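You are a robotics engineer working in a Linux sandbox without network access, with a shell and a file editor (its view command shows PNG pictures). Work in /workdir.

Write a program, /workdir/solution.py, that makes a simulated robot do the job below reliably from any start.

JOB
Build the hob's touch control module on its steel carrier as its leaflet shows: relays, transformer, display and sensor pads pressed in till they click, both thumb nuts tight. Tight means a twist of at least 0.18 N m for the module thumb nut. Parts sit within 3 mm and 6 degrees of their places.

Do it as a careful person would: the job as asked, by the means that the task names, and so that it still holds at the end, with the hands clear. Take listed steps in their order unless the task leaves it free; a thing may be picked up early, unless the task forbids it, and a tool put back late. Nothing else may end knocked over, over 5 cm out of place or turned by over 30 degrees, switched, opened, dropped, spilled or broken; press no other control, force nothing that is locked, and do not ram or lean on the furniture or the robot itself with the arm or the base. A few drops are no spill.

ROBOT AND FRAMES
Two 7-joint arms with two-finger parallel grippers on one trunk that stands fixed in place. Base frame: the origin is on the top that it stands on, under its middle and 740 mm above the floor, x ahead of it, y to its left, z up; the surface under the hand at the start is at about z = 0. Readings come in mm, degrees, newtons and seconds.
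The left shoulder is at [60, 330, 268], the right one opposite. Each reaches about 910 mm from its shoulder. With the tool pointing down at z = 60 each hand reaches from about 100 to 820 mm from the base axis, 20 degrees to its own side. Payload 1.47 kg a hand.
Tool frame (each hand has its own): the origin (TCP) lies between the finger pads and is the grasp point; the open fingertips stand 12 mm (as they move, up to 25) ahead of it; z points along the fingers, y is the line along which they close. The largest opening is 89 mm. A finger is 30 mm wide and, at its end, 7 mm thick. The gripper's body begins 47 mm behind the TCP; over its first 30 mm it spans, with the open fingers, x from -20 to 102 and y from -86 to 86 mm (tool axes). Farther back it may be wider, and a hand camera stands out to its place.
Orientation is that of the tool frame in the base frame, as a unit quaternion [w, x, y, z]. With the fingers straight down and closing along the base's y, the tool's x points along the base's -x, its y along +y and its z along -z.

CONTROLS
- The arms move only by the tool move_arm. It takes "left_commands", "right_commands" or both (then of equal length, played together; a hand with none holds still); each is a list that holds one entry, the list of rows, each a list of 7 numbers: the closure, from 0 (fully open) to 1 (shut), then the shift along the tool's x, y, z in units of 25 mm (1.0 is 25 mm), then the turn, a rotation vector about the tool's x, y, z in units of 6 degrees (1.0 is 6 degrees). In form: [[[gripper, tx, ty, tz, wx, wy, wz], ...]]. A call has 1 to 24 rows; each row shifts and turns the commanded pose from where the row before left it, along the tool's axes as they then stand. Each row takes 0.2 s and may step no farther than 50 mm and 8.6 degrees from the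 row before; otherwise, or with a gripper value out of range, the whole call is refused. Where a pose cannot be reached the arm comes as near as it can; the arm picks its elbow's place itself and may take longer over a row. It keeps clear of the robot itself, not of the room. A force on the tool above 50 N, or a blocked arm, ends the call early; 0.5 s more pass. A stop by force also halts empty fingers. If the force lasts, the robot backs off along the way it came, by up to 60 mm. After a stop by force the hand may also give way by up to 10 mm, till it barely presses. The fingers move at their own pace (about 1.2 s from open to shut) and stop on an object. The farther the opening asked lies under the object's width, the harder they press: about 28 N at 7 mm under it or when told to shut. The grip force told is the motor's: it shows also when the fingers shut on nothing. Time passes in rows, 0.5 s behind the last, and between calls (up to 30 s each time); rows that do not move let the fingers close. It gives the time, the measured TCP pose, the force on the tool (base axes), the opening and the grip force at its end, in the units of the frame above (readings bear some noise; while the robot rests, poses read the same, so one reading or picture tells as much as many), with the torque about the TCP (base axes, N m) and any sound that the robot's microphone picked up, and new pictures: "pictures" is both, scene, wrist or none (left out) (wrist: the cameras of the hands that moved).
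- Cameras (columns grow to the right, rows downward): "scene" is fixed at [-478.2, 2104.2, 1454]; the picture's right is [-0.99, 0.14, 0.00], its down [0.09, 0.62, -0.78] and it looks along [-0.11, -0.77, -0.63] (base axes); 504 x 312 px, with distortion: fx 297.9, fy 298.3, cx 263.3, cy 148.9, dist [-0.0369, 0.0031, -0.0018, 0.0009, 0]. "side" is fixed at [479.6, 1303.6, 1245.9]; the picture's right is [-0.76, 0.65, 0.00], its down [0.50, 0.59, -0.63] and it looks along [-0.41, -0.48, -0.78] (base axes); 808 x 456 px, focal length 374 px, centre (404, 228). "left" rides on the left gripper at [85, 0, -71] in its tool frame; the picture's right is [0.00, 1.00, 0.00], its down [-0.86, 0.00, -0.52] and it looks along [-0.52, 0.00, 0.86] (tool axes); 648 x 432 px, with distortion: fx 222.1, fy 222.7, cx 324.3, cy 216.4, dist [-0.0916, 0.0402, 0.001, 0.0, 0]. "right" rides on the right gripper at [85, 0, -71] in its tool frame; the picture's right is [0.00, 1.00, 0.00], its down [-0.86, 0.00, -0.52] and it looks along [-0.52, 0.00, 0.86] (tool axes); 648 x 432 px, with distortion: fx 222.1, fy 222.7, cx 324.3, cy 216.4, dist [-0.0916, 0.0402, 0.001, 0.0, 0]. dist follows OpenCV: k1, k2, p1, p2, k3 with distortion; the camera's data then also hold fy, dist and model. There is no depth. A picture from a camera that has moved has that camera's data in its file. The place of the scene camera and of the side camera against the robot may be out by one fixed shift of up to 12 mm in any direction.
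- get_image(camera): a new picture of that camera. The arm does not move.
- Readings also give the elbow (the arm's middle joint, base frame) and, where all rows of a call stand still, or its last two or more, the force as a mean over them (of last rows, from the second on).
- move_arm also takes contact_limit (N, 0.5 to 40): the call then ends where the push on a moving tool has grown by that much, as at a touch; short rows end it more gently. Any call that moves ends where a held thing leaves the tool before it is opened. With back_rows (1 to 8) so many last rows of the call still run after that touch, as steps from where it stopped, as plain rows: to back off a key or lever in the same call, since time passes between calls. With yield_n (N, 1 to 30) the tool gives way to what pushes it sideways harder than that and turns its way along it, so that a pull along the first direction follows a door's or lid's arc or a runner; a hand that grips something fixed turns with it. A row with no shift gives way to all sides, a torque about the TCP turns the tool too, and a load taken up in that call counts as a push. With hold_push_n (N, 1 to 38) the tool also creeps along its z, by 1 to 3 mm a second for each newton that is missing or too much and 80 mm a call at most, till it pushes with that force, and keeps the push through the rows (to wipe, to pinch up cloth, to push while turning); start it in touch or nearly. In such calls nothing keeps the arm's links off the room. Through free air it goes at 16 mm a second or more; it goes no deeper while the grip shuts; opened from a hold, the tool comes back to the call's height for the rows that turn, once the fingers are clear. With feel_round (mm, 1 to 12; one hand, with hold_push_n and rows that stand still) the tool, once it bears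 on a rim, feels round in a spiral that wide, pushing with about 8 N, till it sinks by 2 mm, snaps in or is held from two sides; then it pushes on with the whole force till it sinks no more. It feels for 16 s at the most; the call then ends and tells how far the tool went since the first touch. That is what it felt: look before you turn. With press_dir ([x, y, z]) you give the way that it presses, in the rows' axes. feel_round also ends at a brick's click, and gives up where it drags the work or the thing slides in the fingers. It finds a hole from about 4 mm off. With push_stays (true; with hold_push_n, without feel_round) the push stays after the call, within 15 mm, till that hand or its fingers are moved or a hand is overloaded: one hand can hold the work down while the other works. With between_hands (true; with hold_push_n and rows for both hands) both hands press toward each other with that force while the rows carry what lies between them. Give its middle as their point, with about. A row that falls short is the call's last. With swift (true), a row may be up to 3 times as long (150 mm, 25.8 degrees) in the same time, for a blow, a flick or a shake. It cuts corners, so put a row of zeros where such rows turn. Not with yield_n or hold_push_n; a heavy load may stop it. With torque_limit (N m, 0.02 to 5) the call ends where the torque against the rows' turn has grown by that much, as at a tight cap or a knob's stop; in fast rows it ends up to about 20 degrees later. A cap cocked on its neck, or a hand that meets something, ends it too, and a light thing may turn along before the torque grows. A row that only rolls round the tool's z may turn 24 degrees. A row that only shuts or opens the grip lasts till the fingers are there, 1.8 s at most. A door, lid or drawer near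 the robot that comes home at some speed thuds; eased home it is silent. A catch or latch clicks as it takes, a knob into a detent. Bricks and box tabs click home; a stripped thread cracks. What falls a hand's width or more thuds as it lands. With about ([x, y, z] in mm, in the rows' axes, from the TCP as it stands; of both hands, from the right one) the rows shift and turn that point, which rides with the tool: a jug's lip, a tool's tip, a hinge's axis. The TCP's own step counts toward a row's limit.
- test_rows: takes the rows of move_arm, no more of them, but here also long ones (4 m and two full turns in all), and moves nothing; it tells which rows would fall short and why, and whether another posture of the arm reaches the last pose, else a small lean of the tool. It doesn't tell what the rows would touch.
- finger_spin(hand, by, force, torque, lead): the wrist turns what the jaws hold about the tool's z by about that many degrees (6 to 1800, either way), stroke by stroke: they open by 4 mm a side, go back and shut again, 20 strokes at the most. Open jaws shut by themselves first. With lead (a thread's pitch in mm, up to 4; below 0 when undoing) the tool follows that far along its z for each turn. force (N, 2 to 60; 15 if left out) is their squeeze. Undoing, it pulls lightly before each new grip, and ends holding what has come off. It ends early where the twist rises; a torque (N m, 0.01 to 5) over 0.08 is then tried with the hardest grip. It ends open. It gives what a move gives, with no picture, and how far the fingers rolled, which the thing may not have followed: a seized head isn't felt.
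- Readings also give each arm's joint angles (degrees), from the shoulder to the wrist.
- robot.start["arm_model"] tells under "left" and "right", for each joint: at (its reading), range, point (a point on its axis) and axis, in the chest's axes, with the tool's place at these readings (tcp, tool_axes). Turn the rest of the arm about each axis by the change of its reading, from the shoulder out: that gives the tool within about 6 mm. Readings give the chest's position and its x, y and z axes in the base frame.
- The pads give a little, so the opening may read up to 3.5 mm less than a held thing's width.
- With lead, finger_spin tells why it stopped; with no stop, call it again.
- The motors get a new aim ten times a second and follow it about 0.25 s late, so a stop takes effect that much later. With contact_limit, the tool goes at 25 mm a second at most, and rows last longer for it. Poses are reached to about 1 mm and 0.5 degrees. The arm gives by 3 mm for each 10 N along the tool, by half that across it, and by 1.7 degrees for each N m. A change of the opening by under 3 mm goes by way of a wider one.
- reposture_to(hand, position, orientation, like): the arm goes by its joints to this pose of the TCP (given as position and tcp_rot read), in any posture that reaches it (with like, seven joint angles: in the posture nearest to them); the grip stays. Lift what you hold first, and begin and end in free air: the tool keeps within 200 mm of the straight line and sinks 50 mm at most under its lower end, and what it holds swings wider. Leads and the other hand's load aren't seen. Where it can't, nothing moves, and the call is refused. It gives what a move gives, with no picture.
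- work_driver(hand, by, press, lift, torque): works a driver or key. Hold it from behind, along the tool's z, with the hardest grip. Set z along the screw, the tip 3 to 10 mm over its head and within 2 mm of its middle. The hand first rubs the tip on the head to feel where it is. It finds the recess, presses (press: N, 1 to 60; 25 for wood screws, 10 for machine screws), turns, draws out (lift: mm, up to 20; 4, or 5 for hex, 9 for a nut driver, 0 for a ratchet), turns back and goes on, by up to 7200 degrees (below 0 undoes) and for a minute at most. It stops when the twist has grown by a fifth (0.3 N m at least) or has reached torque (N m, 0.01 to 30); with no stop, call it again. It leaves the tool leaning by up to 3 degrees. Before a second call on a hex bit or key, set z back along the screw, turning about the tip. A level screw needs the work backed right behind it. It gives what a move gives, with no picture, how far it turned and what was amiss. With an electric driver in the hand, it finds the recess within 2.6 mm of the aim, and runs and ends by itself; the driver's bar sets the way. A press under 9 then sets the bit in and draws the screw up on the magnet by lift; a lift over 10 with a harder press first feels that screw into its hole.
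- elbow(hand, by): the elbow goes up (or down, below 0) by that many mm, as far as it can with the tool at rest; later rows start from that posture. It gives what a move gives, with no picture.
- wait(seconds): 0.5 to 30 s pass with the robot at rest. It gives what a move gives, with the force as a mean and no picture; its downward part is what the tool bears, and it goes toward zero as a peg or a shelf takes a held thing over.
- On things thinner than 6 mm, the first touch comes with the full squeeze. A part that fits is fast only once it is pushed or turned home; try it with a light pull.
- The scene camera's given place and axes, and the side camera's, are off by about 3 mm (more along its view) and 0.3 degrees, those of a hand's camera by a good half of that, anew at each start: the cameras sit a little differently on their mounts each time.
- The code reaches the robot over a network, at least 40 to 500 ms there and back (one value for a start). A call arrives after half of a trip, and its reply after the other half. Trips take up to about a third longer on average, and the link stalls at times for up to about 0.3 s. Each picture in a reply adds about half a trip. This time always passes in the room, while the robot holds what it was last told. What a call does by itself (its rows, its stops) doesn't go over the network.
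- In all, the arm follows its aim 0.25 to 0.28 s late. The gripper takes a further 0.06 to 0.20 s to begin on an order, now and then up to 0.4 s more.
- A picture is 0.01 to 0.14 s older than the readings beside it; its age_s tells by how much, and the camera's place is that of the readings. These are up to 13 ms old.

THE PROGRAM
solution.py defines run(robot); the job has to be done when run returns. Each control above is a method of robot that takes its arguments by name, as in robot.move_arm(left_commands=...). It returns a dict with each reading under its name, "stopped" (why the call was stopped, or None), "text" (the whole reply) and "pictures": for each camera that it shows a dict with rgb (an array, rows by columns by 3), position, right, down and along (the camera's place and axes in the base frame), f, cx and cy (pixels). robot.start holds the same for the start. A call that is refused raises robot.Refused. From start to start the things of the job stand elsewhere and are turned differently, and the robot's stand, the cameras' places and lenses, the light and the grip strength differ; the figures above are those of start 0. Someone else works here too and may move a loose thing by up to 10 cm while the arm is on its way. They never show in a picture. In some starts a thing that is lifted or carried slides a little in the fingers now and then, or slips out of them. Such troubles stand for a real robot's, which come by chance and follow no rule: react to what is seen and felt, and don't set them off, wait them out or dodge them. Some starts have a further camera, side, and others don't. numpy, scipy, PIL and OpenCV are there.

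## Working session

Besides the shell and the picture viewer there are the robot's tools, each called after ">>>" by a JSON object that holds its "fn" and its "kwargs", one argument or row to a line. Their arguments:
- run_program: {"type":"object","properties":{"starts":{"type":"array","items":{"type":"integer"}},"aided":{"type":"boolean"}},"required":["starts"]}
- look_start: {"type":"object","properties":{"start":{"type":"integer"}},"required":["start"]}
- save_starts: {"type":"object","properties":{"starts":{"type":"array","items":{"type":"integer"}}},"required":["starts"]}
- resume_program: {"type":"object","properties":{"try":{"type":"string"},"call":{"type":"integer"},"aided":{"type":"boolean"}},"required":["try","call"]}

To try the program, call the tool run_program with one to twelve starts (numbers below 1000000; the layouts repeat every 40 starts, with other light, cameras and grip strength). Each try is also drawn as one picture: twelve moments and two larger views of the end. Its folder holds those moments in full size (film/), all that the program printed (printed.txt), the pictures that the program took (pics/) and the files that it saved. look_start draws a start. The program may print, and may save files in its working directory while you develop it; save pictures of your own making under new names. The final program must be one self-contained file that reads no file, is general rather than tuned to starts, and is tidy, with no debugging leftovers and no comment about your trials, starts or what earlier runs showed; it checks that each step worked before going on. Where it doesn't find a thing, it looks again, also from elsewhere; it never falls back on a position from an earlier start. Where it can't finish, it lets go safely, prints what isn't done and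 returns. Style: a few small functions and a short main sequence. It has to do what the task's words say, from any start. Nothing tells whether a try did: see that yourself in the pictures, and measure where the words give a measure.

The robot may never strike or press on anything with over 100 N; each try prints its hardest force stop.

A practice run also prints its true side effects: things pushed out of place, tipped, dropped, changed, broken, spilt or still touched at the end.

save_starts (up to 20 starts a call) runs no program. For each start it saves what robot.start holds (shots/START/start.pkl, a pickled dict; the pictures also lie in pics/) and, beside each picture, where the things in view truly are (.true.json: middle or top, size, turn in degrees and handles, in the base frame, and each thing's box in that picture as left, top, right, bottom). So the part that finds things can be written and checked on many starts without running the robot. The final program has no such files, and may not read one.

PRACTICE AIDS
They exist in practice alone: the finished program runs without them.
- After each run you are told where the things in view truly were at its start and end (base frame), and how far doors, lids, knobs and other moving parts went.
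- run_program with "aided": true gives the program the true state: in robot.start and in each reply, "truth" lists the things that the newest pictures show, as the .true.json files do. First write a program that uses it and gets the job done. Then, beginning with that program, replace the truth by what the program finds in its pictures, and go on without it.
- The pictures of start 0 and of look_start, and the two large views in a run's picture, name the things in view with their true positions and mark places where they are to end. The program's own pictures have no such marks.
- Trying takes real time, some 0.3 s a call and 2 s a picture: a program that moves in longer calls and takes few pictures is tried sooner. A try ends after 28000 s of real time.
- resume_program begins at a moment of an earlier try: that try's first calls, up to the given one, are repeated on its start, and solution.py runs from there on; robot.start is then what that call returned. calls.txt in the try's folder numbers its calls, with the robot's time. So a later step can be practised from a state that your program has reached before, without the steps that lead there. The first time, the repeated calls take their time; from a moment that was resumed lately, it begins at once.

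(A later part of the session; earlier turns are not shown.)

```bash
cd /workdir; sed -n '/> install/,$p' runs/030_start0/log.txt | head -24 | cut -c1-250; echo; grep -h "reposture_to" runs/030_start*/log.txt | grep -v refused | cut -c1-330
```

```text
  60  101.7  > install  power board [ 0.  0. 24.  0.  0.]
  69  132.8   fit align views [63, 66, 69] [365.8 105.8   0.    0.  164.4] moved [-0.02, 0.07, 0.0] 0.0 share 0.74
  78  152.6    fit find_board views [72, 75, 78] [319.  430.6  24.    0.  -89.1] moved [0.26, -0.06, 0.0] 0.1 share 0.81
  78  152.6   < find_board power board [319.  430.6  27.5] tilt 0 yaw -89.1 | TRUE brown power board [319.0, 430.0, 28.0] tilt 0 yaw -89.0 off 0.6 cpu 1.8
  78  152.6    > take  left power board [319.  430.6  27.5] tilt 0 yaw -89.1 | TRUE brown power board [319.0, 430.0, 28.0] tilt 0 yaw -89.0 off 0.6 [ -0.    0.   14.5 180.  180. ] 56
  85  163.6     fit take views [85] [318.6 430.6  24.    0.  -89. ] moved [-0.46, 0.02, 0.0] 0.0 share 0.82
  91  171.9     fit take views [91] [317.6 430.6  24.1   0.1 -88.9] moved [-0.13, -0.1, 0.0] 0.2 share 0.75
  93  174.8    < take True cpu 0.3
  93  174.8   < take_for_seat left cpu 0.8
  93  174.8    refused reposture_to it found no way there; nothing moved left from [ 79. -25. -85. 138. 147. -50. -71.] to [ 65. -19. -53. 140.  90. -15. -35.] [558. 342. 240.] [ 98. 161.]
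  93  174.8    refused reposture_to it found no way there; nothing moved left from [ 79. -25. -85. 138. 147. -50. -71.] to [ 58. -18. -45. 137.  79.  -8. -28.] [591. 315. 297.] [100. 184.]
  93  174.8    refused reposture_to it found no way there; nothing moved left from [ 79. -25. -85. 138. 147. -50. -71.] to [ 68. -17. -46. 138.  62.  -1. -17.] [583. 189. 301.] [ 96. 182.]
  94  177.5    refused reposture_to it found no way there; nothing moved left from [ 73. -18. -59. 139. 100. -20. -39.] to [ 71. -14. -37. 140.  52.   8.  -8.] [511.  56. 269.] [117. 186.]
  94  177.5    refused reposture_to it found no way there; nothing moved left from [ 73. -18. -59. 139. 100. -20. -39.] to [ 73. -19. -44. 140.  62.  -5. -18.] [557. 144. 300.] [114. 174.]
  94  177.5    refused reposture_to it found no way there; nothing moved left from [ 73. -18. -59. 139. 100. -20. -39.] to [ 77. -19. -43. 138.  54.   0. -14.] [541.  82. 317.] [117. 183.]
  94  177.5    refused reposture_to it found no way there; nothing moved left from [ 73. -18. -59. 139. 100. -20. -39.] to [ 45. -13. -20. 142.  52.  11. -11.] [528. 126. 254.] [104. 201.]
  94  177.5    refused reposture_to it found no way there; nothing moved left from [ 73. -18. -59. 139. 100. -20. -39.] to [ 43. -13. -18. 142.  49.  13.  -9.] [524. 119. 253.] [105. 205.]
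  94  177.5   ! line_up the seat of the power board is out of reach
  94  177.5  ! install the seat of the power board is out of reach
  96  180.2  > set_down  left [318.  430.2  37.9 179.6  91. ]
  98  185.7   . move_arm left {'contact_limit': 2} [316.6, 430.2, 37.9] F [0.5, 0.3, 0.8] T [0.02, 0.02, 0.04] gap 56.0 ["stopped in row 5 (left hand): the force on the tool changed by as much as was asked; the commanded pose now lies on the row's li
 102  190.5   let_go power board [316.4 430.5  27.5] tilt 0 yaw -89.0 | TRUE brown power board [318.0, 431.0, 28.0] tilt 0 yaw -89.0 off 1.6
 102  190.5  < set_down power board [316.4 430.5  27.5] tilt 0 yaw -89.0 | TRUE brown power board [318.0, 431.0, 28.0] tilt 0 yaw -89.0 off 1.6 cpu 0.0
 102  190.5  > survey

 360  666.6    . reposture_to right {} [364.0, -190.0, 127.5] F [0.2, -0.8, 0.0] T [0.07, -0.01, -0.03] gap 0.0 ['stopped (right hand): the held thing left the tool; the commanded pose is now the measured one']
 441  828.3    . reposture_to left {} [210.0, -117.2, 126.6] F [-0.9, -0.9, 0.5] T [0.02, -0.02, 0.01] gap 0.2 ['heard: thud', 'stopped (left hand): the held thing left the tool; the commanded pose is now the measured one']
 791 1441.7    . reposture_to right {} [437.0, -371.5, 174.4] F [-1.6, 0.3, -1.3] T [0.0, -0.1, 0.02] gap 0.1 ['heard: thud', 'stopped (right hand): the held thing left the tool; the commanded pose is now the measured one']
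   3    5.3   . reposture_to right {} [400.3, -182.5, 344.5] F [0.1, -0.4, 0.0] T [0.02, 0.01, 0.0] gap 89.0 ['head pan, tilt: [14.8, 65.9]']
   4    8.3   . reposture_to right {} [527.5, -283.9, 713.2] F [0.1, -0.2, 0.6] T [-0.03, 0.0, -0.04] gap 89.0 ['head pan, tilt: [14.8, 65.9]']
   5   10.8   . reposture_to left {} [387.5, 431.1, 215.1] F [0.0, -0.4, 0.0] T [0.01, 0.01, -0.02] gap 88.8 ['head pan, tilt: [14.8, 65.9]']
   8   15.5   . reposture_to left {} [229.9, 430.2, 214.9] F [0.3, -0.2, -0.4] T [0.01, -0.03, 0.01] gap 88.8 ['head pan, tilt: [14.8, 65.9]']
  11   21.0   . reposture_to left {} [231.2, 244.2, 215.2] F [0.8, 0.6, 0.1] T [0.0, 0.0, 0.02] gap 88.8 ['head pan, tilt: [14.8, 65.9]']
  14   26.1   . reposture_to left {} [387.9, 244.8, 215.1] F [-0.1, -0.8, -0.5] T [-0.04, -0.01, -0.01] gap 88.8 ['head pan, tilt: [14.8, 65.9]']
  17   31.4   . reposture_to left {} [388.5, 58.4, 215.2] F [0.8, -0.1, 0.4] T [0.0, 0.02, 0.0] gap 88.8 ['head pan, tilt: [14.8, 65.9]']
  20   36.6   . reposture_to left {} [160.9, 58.3, 214.7] F [-0.3, 0.6, -0.7] T [0.01, -0.01, -0.02] gap 88.8 ['head pan, tilt: [14.8, 65.9]']
  23   43.3   . reposture_to left {} [578.2, 401.7, 384.5] F [0.1, -0.1, 0.3] T [0.0, -0.01, 0.0] gap 88.8 ['head pan, tilt: [14.8, 65.9]']
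  24   45.9   . reposture_to left {} [500.5, 756.3, 453.0] F [0.0, -0.6, -0.1] T [-0.02, -0.05, -0.02] gap 88.8 ['head pan, tilt: [14.8, 65.9]']
  25   47.7   . reposture_to left {} [177.0, 995.4, 508.7] F [-0.1, 0.7, -0.4] T [-0.05, 0.02, 0.02] gap 88.8 ['head pan, tilt: [14.8, 65.9]']
  26   51.2   . reposture_to right {} [264.7, -59.7, 277.6] F [0.0, -0.2, 0.3] T [0.03, 0.01, 0.0] gap 89.0 ['head pan, tilt: [14.8, 65.9]']
  27   53.1   . reposture_to right {} [159.7, -126.7, 214.8] F [-0.4, -0.7, 0.0] T [0.01, 0.02, 0.01] gap 89.0 ['head pan, tilt: [14.8, 65.9]']
  30   58.6   . reposture_to right {} [387.8, -126.3, 214.7] F [-0.9, 0.3, 0.2] T [-0.01, 0.0, 0.01] gap 89.0 ['head pan, tilt: [14.8, 65.9]']
  33   63.9   . reposture_to right {} [389.2, -311.9, 215.0] F [0.9, -0.3, 0.2] T [0.03, 0.02, -0.02] gap 89.0 ['head pan, tilt: [14.8, 65.9]']
  36   69.5   . reposture_to right {} [230.3, -312.9, 214.7] F [0.2, -0.6, -0.6] T [0.0, 0.0, 0.0] gap 89.0 ['head pan, tilt: [14.8, 65.9]']
  39   78.7   . reposture_to right {} [280.5, 110.6, 140.2] F [0.6, -0.1, -0.5] T [0.0, -0.01, 0.03] gap 89.0 ['head pan, tilt: [14.8, 65.9]']
  42   85.3   . reposture_to right {} [292.9, 133.1, 140.7] F [0.1, -0.1, -0.3] T [0.01, 0.0, 0.03] gap 89.0 ['head pan, tilt: [14.8, 65.9]']
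  45   90.9   . reposture_to right {} [268.4, 133.0, 139.9] F [0.4, 0.0, 1.3] T [0.03, -0.01, 0.01] gap 89.0 ['head pan, tilt: [14.8, 65.9]']
  48   96.2   . reposture_to right {} [507.0, 24.2, 461.8] F [0.1, 0.2, -0.2] T [-0.03, 0.01, 0.0] gap 89.0 ['head pan, tilt: [14.8, 65.9]']
  49   98.1   . reposture_to right {} [527.1, -287.0, 714.1] F [0.0, -0.3, -0.3] T [0.05, 0.01, 0.01] gap 89.0 ['head pan, tilt: [14.8, 65.9]']
  50  101.2   . reposture_to left {} [585.2, 514.7, 332.6] F [0.0, 0.5, 0.6] T [-0.02, -0.01, -0.03] gap 88.8 ['head pan, tilt: [14.8, 65.9]']
  51  103.5   . reposture_to left {} [292.4, 119.3, 139.8] F [0.4, 0.7, -0.2] T [-0.02, -0.04, -0.01] gap 88.8 ['head pan, tilt: [14.8, 65.9]']
  54  109.8   . reposture_to left {} [268.9, 117.7, 139.9] F [0.2, -0.5, -0.6] T [-0.01, 0.05, 0.02] gap 88.8 ['head pan, tilt: [14.8, 65.9]']
  57  117.9   . reposture_to left {} [281.6, 129.5, 160.0] F [-0.5, -0.7, 0.8] T [0.0, -0.02, 0.0] gap 88.8 ['head pan, tilt: [14.8, 65.9]']
  60  142.4   . reposture_to left {} [294.9, 117.7, 140.2] F [-0.5, 0.2, 0.1] T [0.03, 0.01, 0.01] gap 88.8 ['head pan, tilt: [14.8, 65.9]']
  63  148.6   . reposture_to left {} [281.6, 129.6, 159.9] F [-0.5, 0.8, 0.0] T [-0.02, 0.0, 0.0] gap 88.8 ['head pan, tilt: [14.8, 65.9]']
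  66  156.6   . reposture_to left {} [268.7, 118.2, 139.9] F [0.6, 0.1, 0.8] T [0.0, 0.01, 0.01] gap 88.8 ['head pan, tilt: [14.8, 65.9]']
  69  163.5    . reposture_to left {} [338.9, 462.3, 140.2] F [0.5, -0.1, -0.5] T [0.01, 0.01, 0.0] gap 88.8 ['head pan, tilt: [14.8, 65.9]']
  72  169.0    . reposture_to left {} [320.5, 494.1, 139.7] F [-0.4, 0.2, 0.7] T [0.0, 0.03, 0.01] gap 88.8 ['head pan, tilt: [14.8, 65.9]']
  75  174.7    . reposture_to left {} [313.9, 469.0, 160.0] F [0.0, 0.3, -0.1] T [-0.01, 0.01, -0.03] gap 88.8 ['head pan, tilt: [14.8, 65.9]']
  79  186.1     . reposture_to left {} [320.5, 472.3, 117.0] F [-0.3, -0.3, -0.2] T [-0.05, 0.0, -0.01] gap 66.5 ['head pan, tilt: [14.8, 65.9]']
  88  203.9    . reposture_to left {} [281.8, 125.2, 119.1] F [0.2, 0.0, -0.3] T [0.01, 0.03, 0.03] gap 55.5 ['head pan, tilt: [14.8, 65.9]']
 102  228.0    . reposture_to left {} [424.9, -1.1, 111.6] F [0.1, 0.0, 0.2] T [0.01, 0.0, 0.0] gap 89.0 ['head pan, tilt: [14.8, 65.9]']
 106  235.6    . reposture_to left {} [444.7, -34.6, 111.9] F [-0.7, -0.5, 0.6] T [0.0, 0.03, -0.02] gap 89.0 ['head pan, tilt: [14.8, 65.9]']
 110  243.2    . reposture_to left {} [455.3, -17.6, 111.1] F [0.1, 0.6, -0.2] T [-0.03, 0.02, -0.02] gap 89.0 ['head pan, tilt: [14.8, 65.9]']
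 111  246.4    . reposture_to left {} [463.6, -0.4, 111.6] F [0.6, -0.2, -0.3] T [0.03, -0.01, 0.03] gap 89.0 ['head pan, tilt: [14.8, 65.9]']
 115  253.6    . reposture_to left {} [424.5, -14.3, 114.4] F [-0.5, -0.1, 0.8] T [-0.01, 0.03, 0.02] gap 89.0 ['head pan, tilt: [14.8, 65.9]']
 120  262.9     . reposture_to left {} [537.3, 371.8, 334.6] F [-0.3, -0.5, -0.8] T [0.01, 0.01, 0.04] gap 89.0 ['head pan, tilt: [14.8, 65.9]']
 121  264.8     . reposture_to left {} [502.6, 736.2, 439.8] F [0.2, 0.1, 0.8] T [-0.02, -0.05, 0.02] gap 89.0 ['head pan, tilt: [14.8, 65.9]']
 122  266.7     . reposture_to left {} [175.9, 997.1, 509.6] F [-0.5, 0.1, 1.4] T [0.02, 0.0, -0.01] gap 89.0 ['head pan, tilt: [14.8, 65.9]']
 123  268.9     . reposture_to right {} [446.0, -2.7, 125.6] F [-0.4, 0.8, 0.3] T [-0.02, -0.02, 0.03] gap 33.3 ['head pan, tilt: [14.8, 65.9]']
 133  287.3    . reposture_to right {} [456.4, -150.5, 164.2] F [0.1, 0.4, -0.6] T [-0.02, 0.04, 0.03] gap 22.1 ['head pan, tilt: [14.8, 65.9]']
 134  289.9    . reposture_to right {} [409.7, -215.2, 121.9] F [0.5, -0.8, 0.0] T [0.06, 0.04, -0.03] gap 22.1 ['head pan, tilt: [14.8, 65.9]']
 143  308.0    . reposture_to right {} [307.0, -288.7, 192.0] F [-0.5, 0.3, 0.2] T [0.0, -0.01, 0.04] gap 88.5 ['head pan, tilt: [14.8, 65.9]']
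 144  311.1    . reposture_to right {} [387.0, -232.5, 112.0] F [-0.4, -0.3, 0.5] T [-0.01, -0.02, 0.01] gap 88.5 ['head pan, tilt: [14.8, 65.9]']
 148  318.3    . reposture_to right {} [420.7, -252.7, 111.7] F [0.1, 0.7, -0.4] T [0.01, -0.03, -0.01] gap 88.5 ['head pan, tilt: [14.8, 65.9]']
 152  328.0    . reposture_to right {} [421.3, -212.1, 109.9] F [0.6, 0.8, 0.0] T [-0.02, 0.0, -0.03] gap 88.5 ['head pan, tilt: [14.8, 65.9]']
 156  340.8     . reposture_to right {} [409.4, -231.2, 122.1] F [0.2, -0.1, -0.4] T [-0.04, 0.01, 0.0] gap 33.5 ['head pan, tilt: [14.8, 65.9]']
 165  356.7    . reposture_to right {} [363.0, -44.3, 133.1] F [-0.7, 1.4, 0.0] T [-0.09, -0.11, -0.03] gap 0.0 ['head pan, tilt: [14.8, 65.9]', 'stopped (right hand): the held thing left the tool; the commanded pose is now the measured one']
 167  361.1   . reposture_to right {} [527.5, -283.6, 713.1] F [-0.1, 1.2, -0.3] T [-0.02, 0.0, -0.03] gap 3.8 ['head pan, tilt: [14.8, 65.9]']
 168  364.3   . reposture_to left {} [410.8, 752.2, 364.3] F [-0.1, 0.7, -0.5] T [0.01, 0.05, -0.02] gap 89.0 ['head pan, tilt: [14.8, 65.9]']
 169  367.4   . reposture_to left {} [388.2, 412.5, 214.7] F [0.1, 0.9, -0.2] T [-0.01, -0.03, -0.01] gap 89.0 ['head pan, tilt: [14.8, 65.9]']
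 172  371.8   . reposture_to left {} [230.2, 412.2, 214.9] F [-0.6, -0.3, 0.5] T [0.0, 0.03, 0.02] gap 89.0 ['head pan, tilt: [14.8, 65.9]']
 175  377.5   . reposture_to left {} [212.0, 245.2, 215.2] F [0.1, -0.8, 0.9] T [-0.02, -0.01, 0.0] gap 89.0 ['head pan, tilt: [14.8, 65.9]']
 178  382.5   . reposture_to left {} [375.3, 232.0, 215.1] F [0.0, -0.2, 0.4] T [0.02, 0.01, -0.02] gap 89.0 ['head pan, tilt: [14.8, 65.9]']
 181  386.9   . reposture_to left {} [374.6, 45.6, 214.8] F [-0.8, -0.6, 0.1] T [0.01, -0.03, -0.02] gap 89.0 ['head pan, tilt: [14.8, 65.9]']
 184  391.9   . reposture_to left {} [142.2, 58.7, 215.1] F [-0.1, 0.7, 0.3] T [0.0, 0.01, -0.01] gap 89.0 ['head pan, tilt: [14.8, 65.9]']
 188  399.4   . reposture_to left {} [574.8, 401.9, 371.3] F [-0.7, -0.8, -0.2] T [0.0, -0.02, -0.01] gap 89.0 ['head pan, tilt: [14.8, 65.9]']
 189  401.5   . reposture_to left {} [499.6, 756.3, 444.3] F [-1.0, 0.0, 0.8] T [0.02, 0.04, -0.01] gap 89.0 ['head pan, tilt: [14.8, 65.9]']
 190  403.3   . reposture_to left {} [175.2, 996.4, 510.1] F [-0.8, -0.4, 0.1] T [-0.05, -0.03, -0.02] gap 89.0 ['head pan, tilt: [14.8, 65.9]']
 191  406.4   . reposture_to right {} [140.9, 27.1, 355.8] F [-0.9, 0.1, 0.5] T [-0.01, -0.05, -0.02] gap 88.5 ['head pan, tilt: [14.8, 65.9]']
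 192  408.4   . reposture_to right {} [159.7, -145.4, 214.6] F [-0.5, 0.2, 0.0] T [0.0, 0.01, 0.03] gap 88.5 ['head pan, tilt: [14.8, 65.9]']
 195  413.4   . reposture_to right {} [388.4, -145.6, 214.4] F [-0.7, 0.1, 0.0] T [-0.04, -0.01, 0.0] gap 88.5 ['head pan, tilt: [14.8, 65.9]']
 198  418.3   . reposture_to right {} [374.5, -325.7, 214.9] F [-0.3, 1.3, -0.2] T [-0.05, -0.02, 0.0] gap 88.5 ['head pan, tilt: [14.8, 65.9]']
 201  423.0   . reposture_to right {} [216.5, -325.9, 214.4] F [0.3, 0.5, 0.0] T [-0.05, 0.0, -0.02] gap 88.5 ['head pan, tilt: [14.8, 65.9]']
 204  446.1    . reposture_to right {} [321.2, -227.8, 178.8] F [-0.5, -0.4, -0.4] T [-0.02, 0.03, -0.01] gap 88.5 ['head pan, tilt: [14.8, 65.9]']
 205  448.8    . reposture_to right {} [527.5, -284.2, 713.3] F [0.6, -0.4, 0.0] T [-0.03, 0.08, -0.03] gap 88.5 ['head pan, tilt: [14.8, 65.9]']
 206  451.5    . reposture_to left {} [311.4, 757.5, 592.3] F [-1.0, -0.3, -0.1] T [0.01, -0.01, 0.0] gap 89.0 ['head pan, tilt: [14.8, 65.9]']
 207  453.7    . reposture_to left {} [593.0, 275.5, 346.1] F [0.1, 0.2, -0.2] T [-0.02, 0.02, 0.02] gap 89.0 ['head pan, tilt: [14.8, 65.9]']
 208  456.8    . reposture_to left {} [193.0, -90.8, 112.1] F [-0.9, 0.2, 0.8] T [0.0, -0.01, 0.01] gap 89.0 ['head pan, tilt: [14.8, 65.9]']
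 212  462.0    . reposture_to right {} [527.7, -284.0, 712.6] F [0.2, 0.4, 0.1] T [-0.02, 0.01, 0.04] gap 88.5 ['head pan, tilt: [14.8, 65.9]']
 213  465.2    . reposture_to left {} [227.1, -110.2, 111.8] F [-0.5, 0.0, -0.3] T [0.01, 0.0, -0.04] gap 89.0 ['head pan, tilt: [14.8, 65.9]']
 217  470.4    . reposture_to right {} [527.6, -284.0, 712.6] F [-0.1, 0.2, 0.3] T [-0.01, 0.04, 0.02] gap 88.5 ['head pan, tilt: [14.8, 65.9]']
 218  475.8    . reposture_to left {} [192.6, -129.8, 111.9] F [0.4, -0.3, 0.5] T [-0.03, 0.01, -0.04] gap 89.0 ['head pan, tilt: [14.8, 65.9]']
 223  487.5     . reposture_to right {} [527.7, -284.0, 712.6] F [0.0, 0.0, -0.8] T [0.01, -0.01, -0.01] gap 88.5 ['head pan, tilt: [14.8, 65.9]']
 224  490.3     . reposture_to left {} [177.4, -114.3, 113.4] F [-0.3, -0.4, -0.2] T [-0.01, -0.03, 0.01] gap 32.3 ['head pan, tilt: [14.8, 65.9]']
 225  493.1     . reposture_to left {} [192.1, -116.2, 126.9] F [-0.1, 0.4, 0.2] T [0.01, 0.01, 0.0] gap 32.3 ['head pan, tilt: [14.8, 65.9]']
< truncated lines 107-365 >
... [-0.2, 0.6, 1.3] T [0.02, -0.01, 0.02] gap 88.8 ['head pan, tilt: [13.7, 63.8]']
 673 1160.1    . reposture_to left {} [560.2, 213.7, 493.6] F [0.5, -0.6, 0.1] T [0.03, 0.0, 0.0] gap 88.8 ['head pan, tilt: [13.7, 63.8]']
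 674 1163.1    . reposture_to left {} [209.7, -250.6, 112.3] F [-0.1, -0.3, 0.5] T [0.01, 0.0, -0.01] gap 88.8 ['head pan, tilt: [13.7, 63.8]']
 678 1170.2    . reposture_to left {} [188.7, -285.0, 111.9] F [0.4, -0.9, -0.6] T [-0.02, 0.0, 0.0] gap 88.8 ['head pan, tilt: [13.7, 63.8]']
 682 1177.6    . reposture_to left {} [248.1, -275.7, 127.5] F [-1.1, -0.1, 0.2] T [0.03, -0.03, 0.03] gap 88.8 ['head pan, tilt: [13.7, 63.8]']
 683 1179.6    . reposture_to left {} [228.1, -284.8, 112.2] F [-1.0, -0.2, 0.1] T [0.03, -0.05, 0.01] gap 88.8 ['head pan, tilt: [13.7, 63.8]']
 688 1190.0     . reposture_to left {} [208.7, -273.3, 123.8] F [0.6, 0.1, 0.4] T [0.01, 0.03, 0.01] gap 25.4 ['head pan, tilt: [13.7, 63.8]']
 698 1205.3    . reposture_to left {} [279.9, 30.8, 134.8] F [0.1, 0.0, -0.3] T [0.0, 0.03, 0.02] gap 14.6 ['head pan, tilt: [13.7, 63.8]']
 711 1224.7   . reposture_to left {} [287.9, 122.5, 140.9] F [-0.1, -0.2, 0.3] T [-0.01, 0.01, 0.0] gap 89.0 ['head pan, tilt: [13.7, 63.8]']
 714 1230.0   . reposture_to left {} [276.4, 135.3, 160.6] F [-0.4, 0.1, 0.1] T [0.0, 0.01, 0.0] gap 89.0 ['head pan, tilt: [13.7, 63.8]']
 717 1237.2   . reposture_to left {} [287.5, 148.3, 140.1] F [-0.1, 0.7, 0.5] T [0.0, 0.0, -0.03] gap 89.0 ['head pan, tilt: [13.7, 63.8]']
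 720 1243.4    . reposture_to left {} [408.3, 467.5, 139.9] F [-0.2, 0.6, -0.3] T [0.03, 0.0, 0.01] gap 89.0 ['head pan, tilt: [13.7, 63.8]']
 723 1248.0    . reposture_to left {} [438.7, 449.2, 139.9] F [1.5, -0.1, 0.4] T [0.0, 0.0, -0.03] gap 89.0 ['head pan, tilt: [13.7, 63.8]']
 726 1252.9    . reposture_to left {} [408.4, 431.6, 140.6] F [0.1, -0.1, 0.6] T [0.0, 0.0, -0.02] gap 89.0 ['head pan, tilt: [13.7, 63.8]']
 730 1257.9     . reposture_to left {} [419.9, 449.8, 117.6] F [0.0, -0.1, -0.6] T [-0.02, 0.0, -0.02] gap 66.8 ['head pan, tilt: [13.7, 63.8]']
 739 1270.9    . reposture_to left {} [278.6, 135.3, 120.1] F [-0.2, 1.1, -0.6] T [0.02, 0.0, 0.0] gap 55.9 ['head pan, tilt: [13.7, 63.8]']
 757 1294.2    . reposture_to left {} [408.3, -222.4, 111.8] F [-0.3, 0.1, 0.3] T [0.01, -0.01, 0.0] gap 88.7 ['head pan, tilt: [13.7, 63.8]']
 761 1300.7    . reposture_to left {} [388.4, -188.4, 111.9] F [1.1, -0.6, -1.0] T [0.0, -0.01, -0.02] gap 88.7 ['head pan, tilt: [13.7, 63.8]']
 765 1307.0    . reposture_to left {} [369.5, -222.0, 112.5] F [-0.1, 0.2, 0.4] T [-0.03, -0.04, -0.03] gap 88.7 ['head pan, tilt: [13.7, 63.8]']
 770 1318.3     . reposture_to left {} [515.5, 259.7, 315.0] F [0.7, -0.4, -0.6] T [0.01, 0.01, 0.01] gap 88.7 ['head pan, tilt: [13.7, 63.8]']
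 771 1320.0     . reposture_to left {} [531.4, 683.4, 404.5] F [-0.3, 0.2, 0.6] T [-0.03, 0.02, 0.0] gap 88.7 ['head pan, tilt: [13.7, 63.8]']
 772 1321.5     . reposture_to left {} [176.1, 996.4, 509.8] F [-1.2, 0.3, 0.5] T [-0.03, -0.01, -0.04] gap 88.7 ['head pan, tilt: [13.7, 63.8]']
 773 1324.3     . reposture_to right {} [387.2, -209.1, 122.2] F [0.1, 0.7, 0.6] T [0.03, -0.03, -0.01] gap 36.7 ['head pan, tilt: [13.7, 63.8]']
 786 1342.6    . reposture_to right {} [279.9, 238.0, 127.6] F [0.0, 0.1, -0.9] T [-0.01, -0.02, 0.0] gap 24.2 ['head pan, tilt: [13.7, 63.8]']
 805 1539.8    . reposture_to right {} [538.1, 48.0, 322.3] F [0.4, -0.7, 0.7] T [-0.01, -0.02, -0.01] gap 89.0 ['head pan, tilt: [13.7, 63.8]']
 806 1541.8    . reposture_to right {} [309.1, -273.9, 111.6] F [0.0, -1.4, 0.3] T [0.02, -0.02, -0.03] gap 89.0 ['head pan, tilt: [13.7, 63.8]']
 810 1547.2    . reposture_to right {} [571.2, -120.2, 468.1] F [0.5, -0.1, 0.6] T [0.0, 0.02, 0.01] gap 89.0 ['head pan, tilt: [13.7, 63.8]']
 811 1549.0    . reposture_to right {} [612.9, -119.0, 612.5] F [0.1, 0.8, 1.0] T [-0.02, 0.06, -0.02] gap 89.0 ['head pan, tilt: [13.7, 63.8]']
 812 1551.1    . reposture_to right {} [527.8, -283.7, 713.5] F [-0.1, -0.8, -0.8] T [0.01, -0.02, -0.01] gap 89.0 ['head pan, tilt: [13.7, 63.8]']
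 813 1553.3    . reposture_to left {} [552.2, 675.5, 498.9] F [0.7, -0.4, 0.1] T [0.0, -0.03, 0.01] gap 88.7 ['head pan, tilt: [13.7, 63.8]']
 814 1554.8    . reposture_to left {} [566.8, 230.2, 499.0] F [0.0, -0.9, 0.7] T [0.05, 0.02, 0.04] gap 88.7 ['head pan, tilt: [13.7, 63.8]']
 815 1557.0    . reposture_to left {} [275.7, -255.4, 112.2] F [0.5, -0.8, -0.2] T [0.02, 0.0, -0.02] gap 88.7 ['head pan, tilt: [13.7, 63.8]']
 819 1563.4    . reposture_to left {} [275.9, -294.2, 111.5] F [0.6, 0.4, -0.3] T [0.01, 0.0, 0.0] gap 88.7 ['head pan, tilt: [13.7, 63.8]']
 824 1573.5     . reposture_to left {} [286.9, -272.6, 122.5] F [0.7, 0.5, -0.2] T [-0.01, 0.01, 0.0] gap 36.2 ['head pan, tilt: [13.7, 63.8]']
 835 1589.1    . reposture_to left {} [279.0, 32.1, 129.1] F [-0.1, 0.5, -0.4] T [0.01, 0.01, -0.01] gap 23.7 ['head pan, tilt: [13.7, 63.8]']
 854 1758.2    . reposture_to left {} [464.9, -46.4, 111.8] F [0.0, 0.5, 0.2] T [0.02, 0.0, -0.01] gap 88.8 ['head pan, tilt: [13.7, 63.8]']
 858 1764.5    . reposture_to left {} [460.6, -71.5, 110.2] F [0.0, 0.0, -0.3] T [-0.01, -0.05, 0.02] gap 88.8 ['head pan, tilt: [13.7, 63.8]']
 859 1767.4    . reposture_to left {} [464.6, -84.9, 111.9] F [-0.5, -0.4, 0.8] T [0.02, -0.03, -0.03] gap 88.8 ['head pan, tilt: [13.7, 63.8]']
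 863 1772.6    . reposture_to left {} [446.5, -77.5, 111.0] F [0.5, -1.5, -1.3] T [-0.02, -0.03, 0.0] gap 88.8 ['head pan, tilt: [13.7, 63.8]']
 864 1774.4    . reposture_to left {} [430.5, -65.6, 109.6] F [0.3, -0.4, -0.3] T [0.01, 0.01, 0.03] gap 88.8 ['head pan, tilt: [13.7, 63.8]']
 867 1783.8    . reposture_to left {} [464.5, -46.5, 112.2] F [0.0, -0.1, 0.2] T [-0.02, 0.03, 0.01] gap 88.8 ['head pan, tilt: [13.7, 63.8]']
 871 1790.2    . reposture_to left {} [461.0, -71.8, 109.3] F [-0.7, -0.6, 0.0] T [0.01, 0.0, 0.01] gap 88.8 ['head pan, tilt: [13.7, 63.8]']
 872 1793.2    . reposture_to left {} [465.1, -85.0, 112.3] F [-0.5, -0.3, -0.1] T [-0.02, 0.07, 0.04] gap 88.8 ['head pan, tilt: [13.7, 63.8]']
 876 1798.6    . reposture_to left {} [446.3, -77.9, 110.7] F [-0.6, 0.1, 0.8] T [-0.01, 0.02, -0.01] gap 88.8 ['head pan, tilt: [13.7, 63.8]']
 877 1800.4    . reposture_to left {} [429.5, -66.0, 110.2] F [-0.5, 0.1, -0.3] T [0.03, -0.01, 0.0] gap 88.8 ['head pan, tilt: [13.7, 63.8]']
 880 1809.0    . reposture_to left {} [455.1, -65.0, 112.3] F [0.3, -1.4, 0.7] T [0.06, 0.03, 0.01] gap 88.8 ['head pan, tilt: [13.7, 63.8]']
 884 1815.4    . reposture_to left {} [451.1, -54.0, 119.2] F [0.2, -0.3, 0.6] T [0.0, -0.02, 0.0] gap 88.8 ['head pan, tilt: [13.7, 63.8]']
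 885 1818.1    . reposture_to left {} [442.7, -67.4, 114.6] F [-0.1, -0.3, 0.6] T [-0.01, 0.02, 0.01] gap 88.8 ['head pan, tilt: [13.7, 63.8]']
 890 1825.9     . reposture_to left {} [454.1, -70.4, 128.3] F [-0.2, -0.3, -0.1] T [-0.02, -0.01, -0.04] gap 51.0 ['head pan, tilt: [13.7, 63.8]']
 903 1843.7    . reposture_to left {} [388.1, -18.0, 147.7] F [0.3, -0.1, 0.8] T [-0.01, -0.08, 0.0] gap 39.9 ['head pan, tilt: [13.7, 63.8]']
 904 1845.3    . reposture_to left {} [378.8, 85.1, 123.9] F [-0.7, -0.1, 0.0] T [-0.02, -0.01, -0.03] gap 39.9 ['head pan, tilt: [13.7, 63.8]']
 913 1862.5    . reposture_to left {} [476.3, 66.7, 188.3] F [0.5, -0.7, -0.4] T [-0.01, 0.0, 0.01] gap 88.9 ['head pan, tilt: [13.7, 63.8]']
 914 1864.7    . reposture_to left {} [344.5, 69.8, 112.8] F [-0.1, 0.2, 0.1] T [-0.04, 0.0, -0.03] gap 88.9 ['head pan, tilt: [13.7, 63.8]']
 918 1871.0    . reposture_to left {} [373.7, 79.8, 112.4] F [1.0, -1.2, 0.2] T [-0.02, -0.03, 0.0] gap 88.9 ['head pan, tilt: [13.7, 63.8]']
 922 1879.1    . reposture_to left {} [373.7, 59.0, 112.4] F [0.4, -0.5, -0.2] T [0.03, -0.01, 0.02] gap 88.9 ['head pan, tilt: [13.7, 63.8]']
 927 1891.1     . reposture_to left {} [377.7, 83.4, 126.3] F [-0.1, -0.6, 0.5] T [0.0, 0.02, 0.01] gap 29.9 ['head pan, tilt: [13.7, 63.8]']
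 937 1906.7    . reposture_to left {} [424.1, -61.6, 176.1] F [-0.4, -0.7, -0.5] T [0.02, 0.0, -0.03] gap 18.1 ['head pan, tilt: [13.7, 63.8]']
 938 1908.7    . reposture_to left {} [268.2, -99.7, 122.7] F [0.8, -0.6, -0.6] T [0.01, 0.0, 0.04] gap 18.1 ['head pan, tilt: [13.7, 63.8]']
 947 1925.1    . reposture_to left {} [161.2, -219.3, 242.8] F [-0.1, -0.8, -0.4] T [-0.02, -0.05, 0.02] gap 88.3 ['head pan, tilt: [13.7, 63.8]']
 948 1927.8    . reposture_to left {} [239.5, -91.0, 112.0] F [-0.5, 1.2, -0.2] T [-0.02, 0.01, -0.02] gap 88.3 ['head pan, tilt: [13.7, 63.8]']
 952 1934.0    . reposture_to left {} [272.1, -111.2, 112.0] F [0.8, -0.5, -0.7] T [0.03, -0.02, 0.0] gap 88.3 ['head pan, tilt: [13.7, 63.8]']
 956 1943.2    . reposture_to left {} [238.9, -130.7, 112.5] F [-1.0, -0.9, 1.2] T [-0.01, -0.02, 0.0] gap 88.3 ['head pan, tilt: [13.7, 63.8]']
 961 1956.1     . reposture_to left {} [237.1, -118.6, 127.0] F [-1.0, 0.6, -0.8] T [0.02, 0.01, 0.0] gap 28.5 ['head pan, tilt: [13.7, 63.8]']
 971 1970.3    . reposture_to left {} [105.6, -213.6, 242.5] F [-0.6, -0.6, 0.7] T [0.0, -0.01, -0.03] gap 18.3 ['head pan, tilt: [13.7, 63.8]']
 972 1973.2    . reposture_to left {} [262.3, -102.4, 125.0] F [0.4, 0.1, 0.0] T [0.01, 0.02, 0.02] gap 18.3 ['head pan, tilt: [13.7, 63.8]']
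 981 1990.0    . reposture_to left {} [154.6, -218.2, 242.8] F [0.4, -0.1, 0.4] T [0.04, -0.01, -0.04] gap 88.5 ['head pan, tilt: [13.7, 63.8]']
 982 1992.7    . reposture_to left {} [239.5, -90.3, 111.8] F [0.0, 0.1, -0.8] T [-0.01, 0.01, -0.02] gap 88.5 ['head pan, tilt: [13.7, 63.8]']
 986 1998.9    . reposture_to left {} [272.6, -109.7, 111.9] F [0.1, 0.2, -0.6] T [0.01, 0.01, -0.02] gap 88.5 ['head pan, tilt: [13.7, 63.8]']
 990 2007.3    . reposture_to left {} [239.4, -129.3, 112.1] F [-0.7, -0.6, 0.4] T [0.03, 0.0, 0.0] gap 88.5 ['head pan, tilt: [13.7, 63.8]']
 995 2016.8     . reposture_to left {} [251.2, -109.8, 122.6] F [0.1, 0.6, -0.1] T [0.0, -0.06, 0.0] gap 29.0 ['head pan, tilt: [13.7, 63.8]']
1007 2032.8    . reposture_to left {} [278.5, 114.1, 129.0] F [-0.1, 0.4, 0.0] T [0.02, 0.01, 0.04] gap 18.0 ['head pan, tilt: [13.7, 63.8]']
1024 2057.8    . reposture_to left {} [341.9, -339.3, 112.1] F [0.1, 0.1, 0.6] T [-0.01, -0.01, 0.01] gap 88.8 ['head pan, tilt: [13.7, 63.8]']
1028 2064.4    . reposture_to left {} [362.1, -329.7, 110.0] F [-0.1, 0.3, 0.3] T [-0.03, -0.03, 0.03] gap 88.8 ['head pan, tilt: [13.7, 63.8]']
1029 2067.4    . reposture_to left {} [375.3, -319.5, 112.3] F [0.2, 0.0, -0.1] T [-0.01, 0.0, 0.0] gap 88.8 ['head pan, tilt: [13.7, 63.8]']
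1033 2073.8    . reposture_to left {} [341.0, -299.2, 110.0] F [0.1, 0.3, -0.2] T [-0.02, -0.02, 0.02] gap 88.8 ['head pan, tilt: [13.7, 63.8]']
1037 2082.8     . reposture_to left {} [591.0, -74.9, 497.6] F [0.9, 1.4, -0.3] T [-0.02, 0.02, -0.03] gap 88.8 ['head pan, tilt: [13.7, 63.8]']
1038 2084.2     . reposture_to left {} [499.8, 248.1, 814.2] F [0.6, 0.3, -0.3] T [0.03, 0.01, -0.03] gap 88.8 ['head pan, tilt: [13.7, 63.8]']
1039 2086.6     . reposture_to left {} [535.5, 667.6, 678.6] F [0.0, -0.5, 0.6] T [-0.01, -0.01, 0.02] gap 88.8 ['head pan, tilt: [13.7, 63.8]']
1040 2088.2     . reposture_to left {} [175.8, 995.2, 509.8] F [0.8, -0.5, 0.0] T [-0.01, 0.01, -0.06] gap 88.8 ['head pan, tilt: [13.7, 63.8]']
1041 2090.1     . reposture_to right {} [534.5, -177.9, 301.1] F [-0.7, 0.6, 0.5] T [-0.02, 0.04, -0.01] gap 26.6 ['head pan, tilt: [13.7, 63.8]']
1042 2092.1     . reposture_to right {} [352.6, -319.2, 123.2] F [-0.3, -0.5, 0.8] T [-0.01, 0.0, -0.03] gap 26.6 ['head pan, tilt: [13.7, 63.8]']
1054 2109.2    . reposture_to right {} [530.1, -18.3, 225.4] F [0.4, 0.6, 0.1] T [-0.03, 0.0, 0.0] gap 15.8 ['head pan, tilt: [13.7, 63.8]']
1055 2111.2    . reposture_to right {} [277.8, 203.6, 126.6] F [0.3, 0.4, 0.3] T [0.06, 0.02, 0.0] gap 15.8 ['head pan, tilt: [13.7, 63.8]']
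1071 2130.9    . reposture_to right {} [81.6, 54.4, 139.5] F [0.3, -0.5, 0.3] T [-0.04, -0.01, 0.0] gap 88.6 ['head pan, tilt: [13.7, 63.8]']
1074 2136.2    . reposture_to right {} [235.7, 247.1, 713.7] F [0.1, 0.2, 0.0] T [-0.02, -0.01, 0.03] gap 88.6 ['head pan, tilt: [13.7, 63.8]']
1075 2137.6    . reposture_to right {} [232.7, 240.5, 323.5] F [0.7, 0.2, -1.0] T [-0.02, -0.02, 0.01] gap 88.6 ['head pan, tilt: [13.7, 63.8]']
1076 2139.7    . reposture_to right {} [70.8, 85.3, 109.8] F [0.9, -0.3, -0.1] T [0.01, -0.01, -0.02] gap 88.6 ['head pan, tilt: [13.7, 63.8]']
1079 2144.3    . reposture_to right {} [115.2, 84.2, 142.2] F [-0.1, 0.3, -0.6] T [0.0, 0.01, 0.01] gap 88.6 ['head pan, tilt: [13.7, 63.8]']
1080 2148.6    . reposture_to right {} [59.4, 55.1, 138.9] F [-0.3, -0.3, 0.7] T [0.0, 0.05, 0.01] gap 88.6 ['head pan, tilt: [13.7, 63.8]']
1084 2159.1     . reposture_to right {} [327.2, 161.4, 264.6] F [0.1, -0.3, -0.1] T [0.01, 0.0, -0.02] gap 26.4 ['head pan, tilt: [13.7, 63.8]']
1085 2161.8     . reposture_to right {} [72.8, 73.3, 124.8] F [0.7, 0.2, 0.0] T [0.01, -0.01, -0.01] gap 26.4 ['head pan, tilt: [13.7, 63.8]']
1095 2177.7    . reposture_to right {} [410.3, 137.5, 125.7] F [0.3, -0.1, -0.5] T [0.01, 0.0, -0.01] gap 15.8 ['head pan, tilt: [13.7, 63.8]']
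1104 2193.0    . reposture_to right {} [409.8, 172.4, 111.9] F [0.7, 0.0, 0.0] T [-0.04, 0.0, 0.01] gap 88.6 ['head pan, tilt: [13.7, 63.8]']
1108 2199.4    . reposture_to right {} [391.2, 137.8, 111.6] F [-0.4, -0.1, 0.9] T [-0.04, -0.01, -0.03] gap 88.6 ['head pan, tilt: [13.7, 63.8]']
1112 2205.7    . reposture_to right {} [429.8, 138.0, 111.9] F [-0.5, 0.1, -0.4] T [0.02, 0.02, -0.03] gap 88.6 ['head pan, tilt: [13.7, 63.8]']
1117 2216.2     . reposture_to right {} [410.4, 148.8, 123.7] F [0.6, 0.1, 1.1] T [0.01, 0.0, 0.0] gap 26.3 ['head pan, tilt: [13.7, 63.8]']
1127 2231.2    . reposture_to right {} [278.7, 168.1, 126.0] F [0.4, -0.2, 0.1] T [-0.02, -0.05, 0.02] gap 15.9 ['head pan, tilt: [13.7, 63.8]']
1140 2248.2    . reposture_to right {} [139.3, 98.7, 112.4] F [-0.2, 0.2, -0.1] T [-0.01, 0.0, -0.01] gap 88.9 ['head pan, tilt: [13.7, 63.8]']
1144 2254.4    . reposture_to right {} [120.0, 132.6, 112.1] F [-0.1, 0.2, -0.3] T [-0.03, -0.01, 0.02] gap 88.9 ['head pan, tilt: [13.7, 63.8]']
1148 2263.0    . reposture_to right {} [159.5, 132.9, 109.5] F [0.2, 0.1, 0.1] T [-0.01, 0.01, 0.01] gap 88.9 ['head pan, tilt: [13.7, 63.8]']
1152 2272.6     . reposture_to right {} [139.5, 122.5, 123.0] F [0.6, 0.1, 0.2] T [-0.02, -0.01, -0.05] gap 26.8 ['head pan, tilt: [13.7, 63.8]']
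1164 2288.4    . reposture_to right {} [278.7, 63.3, 126.2] F [-0.6, 0.0, 0.7] T [0.01, -0.02, -0.01] gap 15.8 ['head pan, tilt: [13.7, 63.8]']
1176 2302.8  . reposture_to right {} [515.3, -4.1, 439.4] F [-0.5, 0.5, -1.4] T [0.06, -0.02, -0.01] gap 30.7 ['head pan, tilt: [13.7, 63.8]']
1177 2304.6  . reposture_to right {} [527.0, -284.0, 712.8] F [0.2, 0.2, 0.7] T [-0.01, 0.02, 0.02] gap 30.7 ['head pan, tilt: [13.7, 63.8]']
```

```bash
cd /workdir; ls; wc -l src/*.py
```

```text
backup
dev
pics
runs
shots
solution.py
src
start0
   86 src/a_geometry.py
  128 src/b_hand.py
  215 src/c_arm.py
  218 src/d_view.py
  125 src/e_kinds.py
  170 src/f_find.py
  179 src/g_cell.py
  172 src/h_grip.py
  134 src/i_build.py
 1427 total
```

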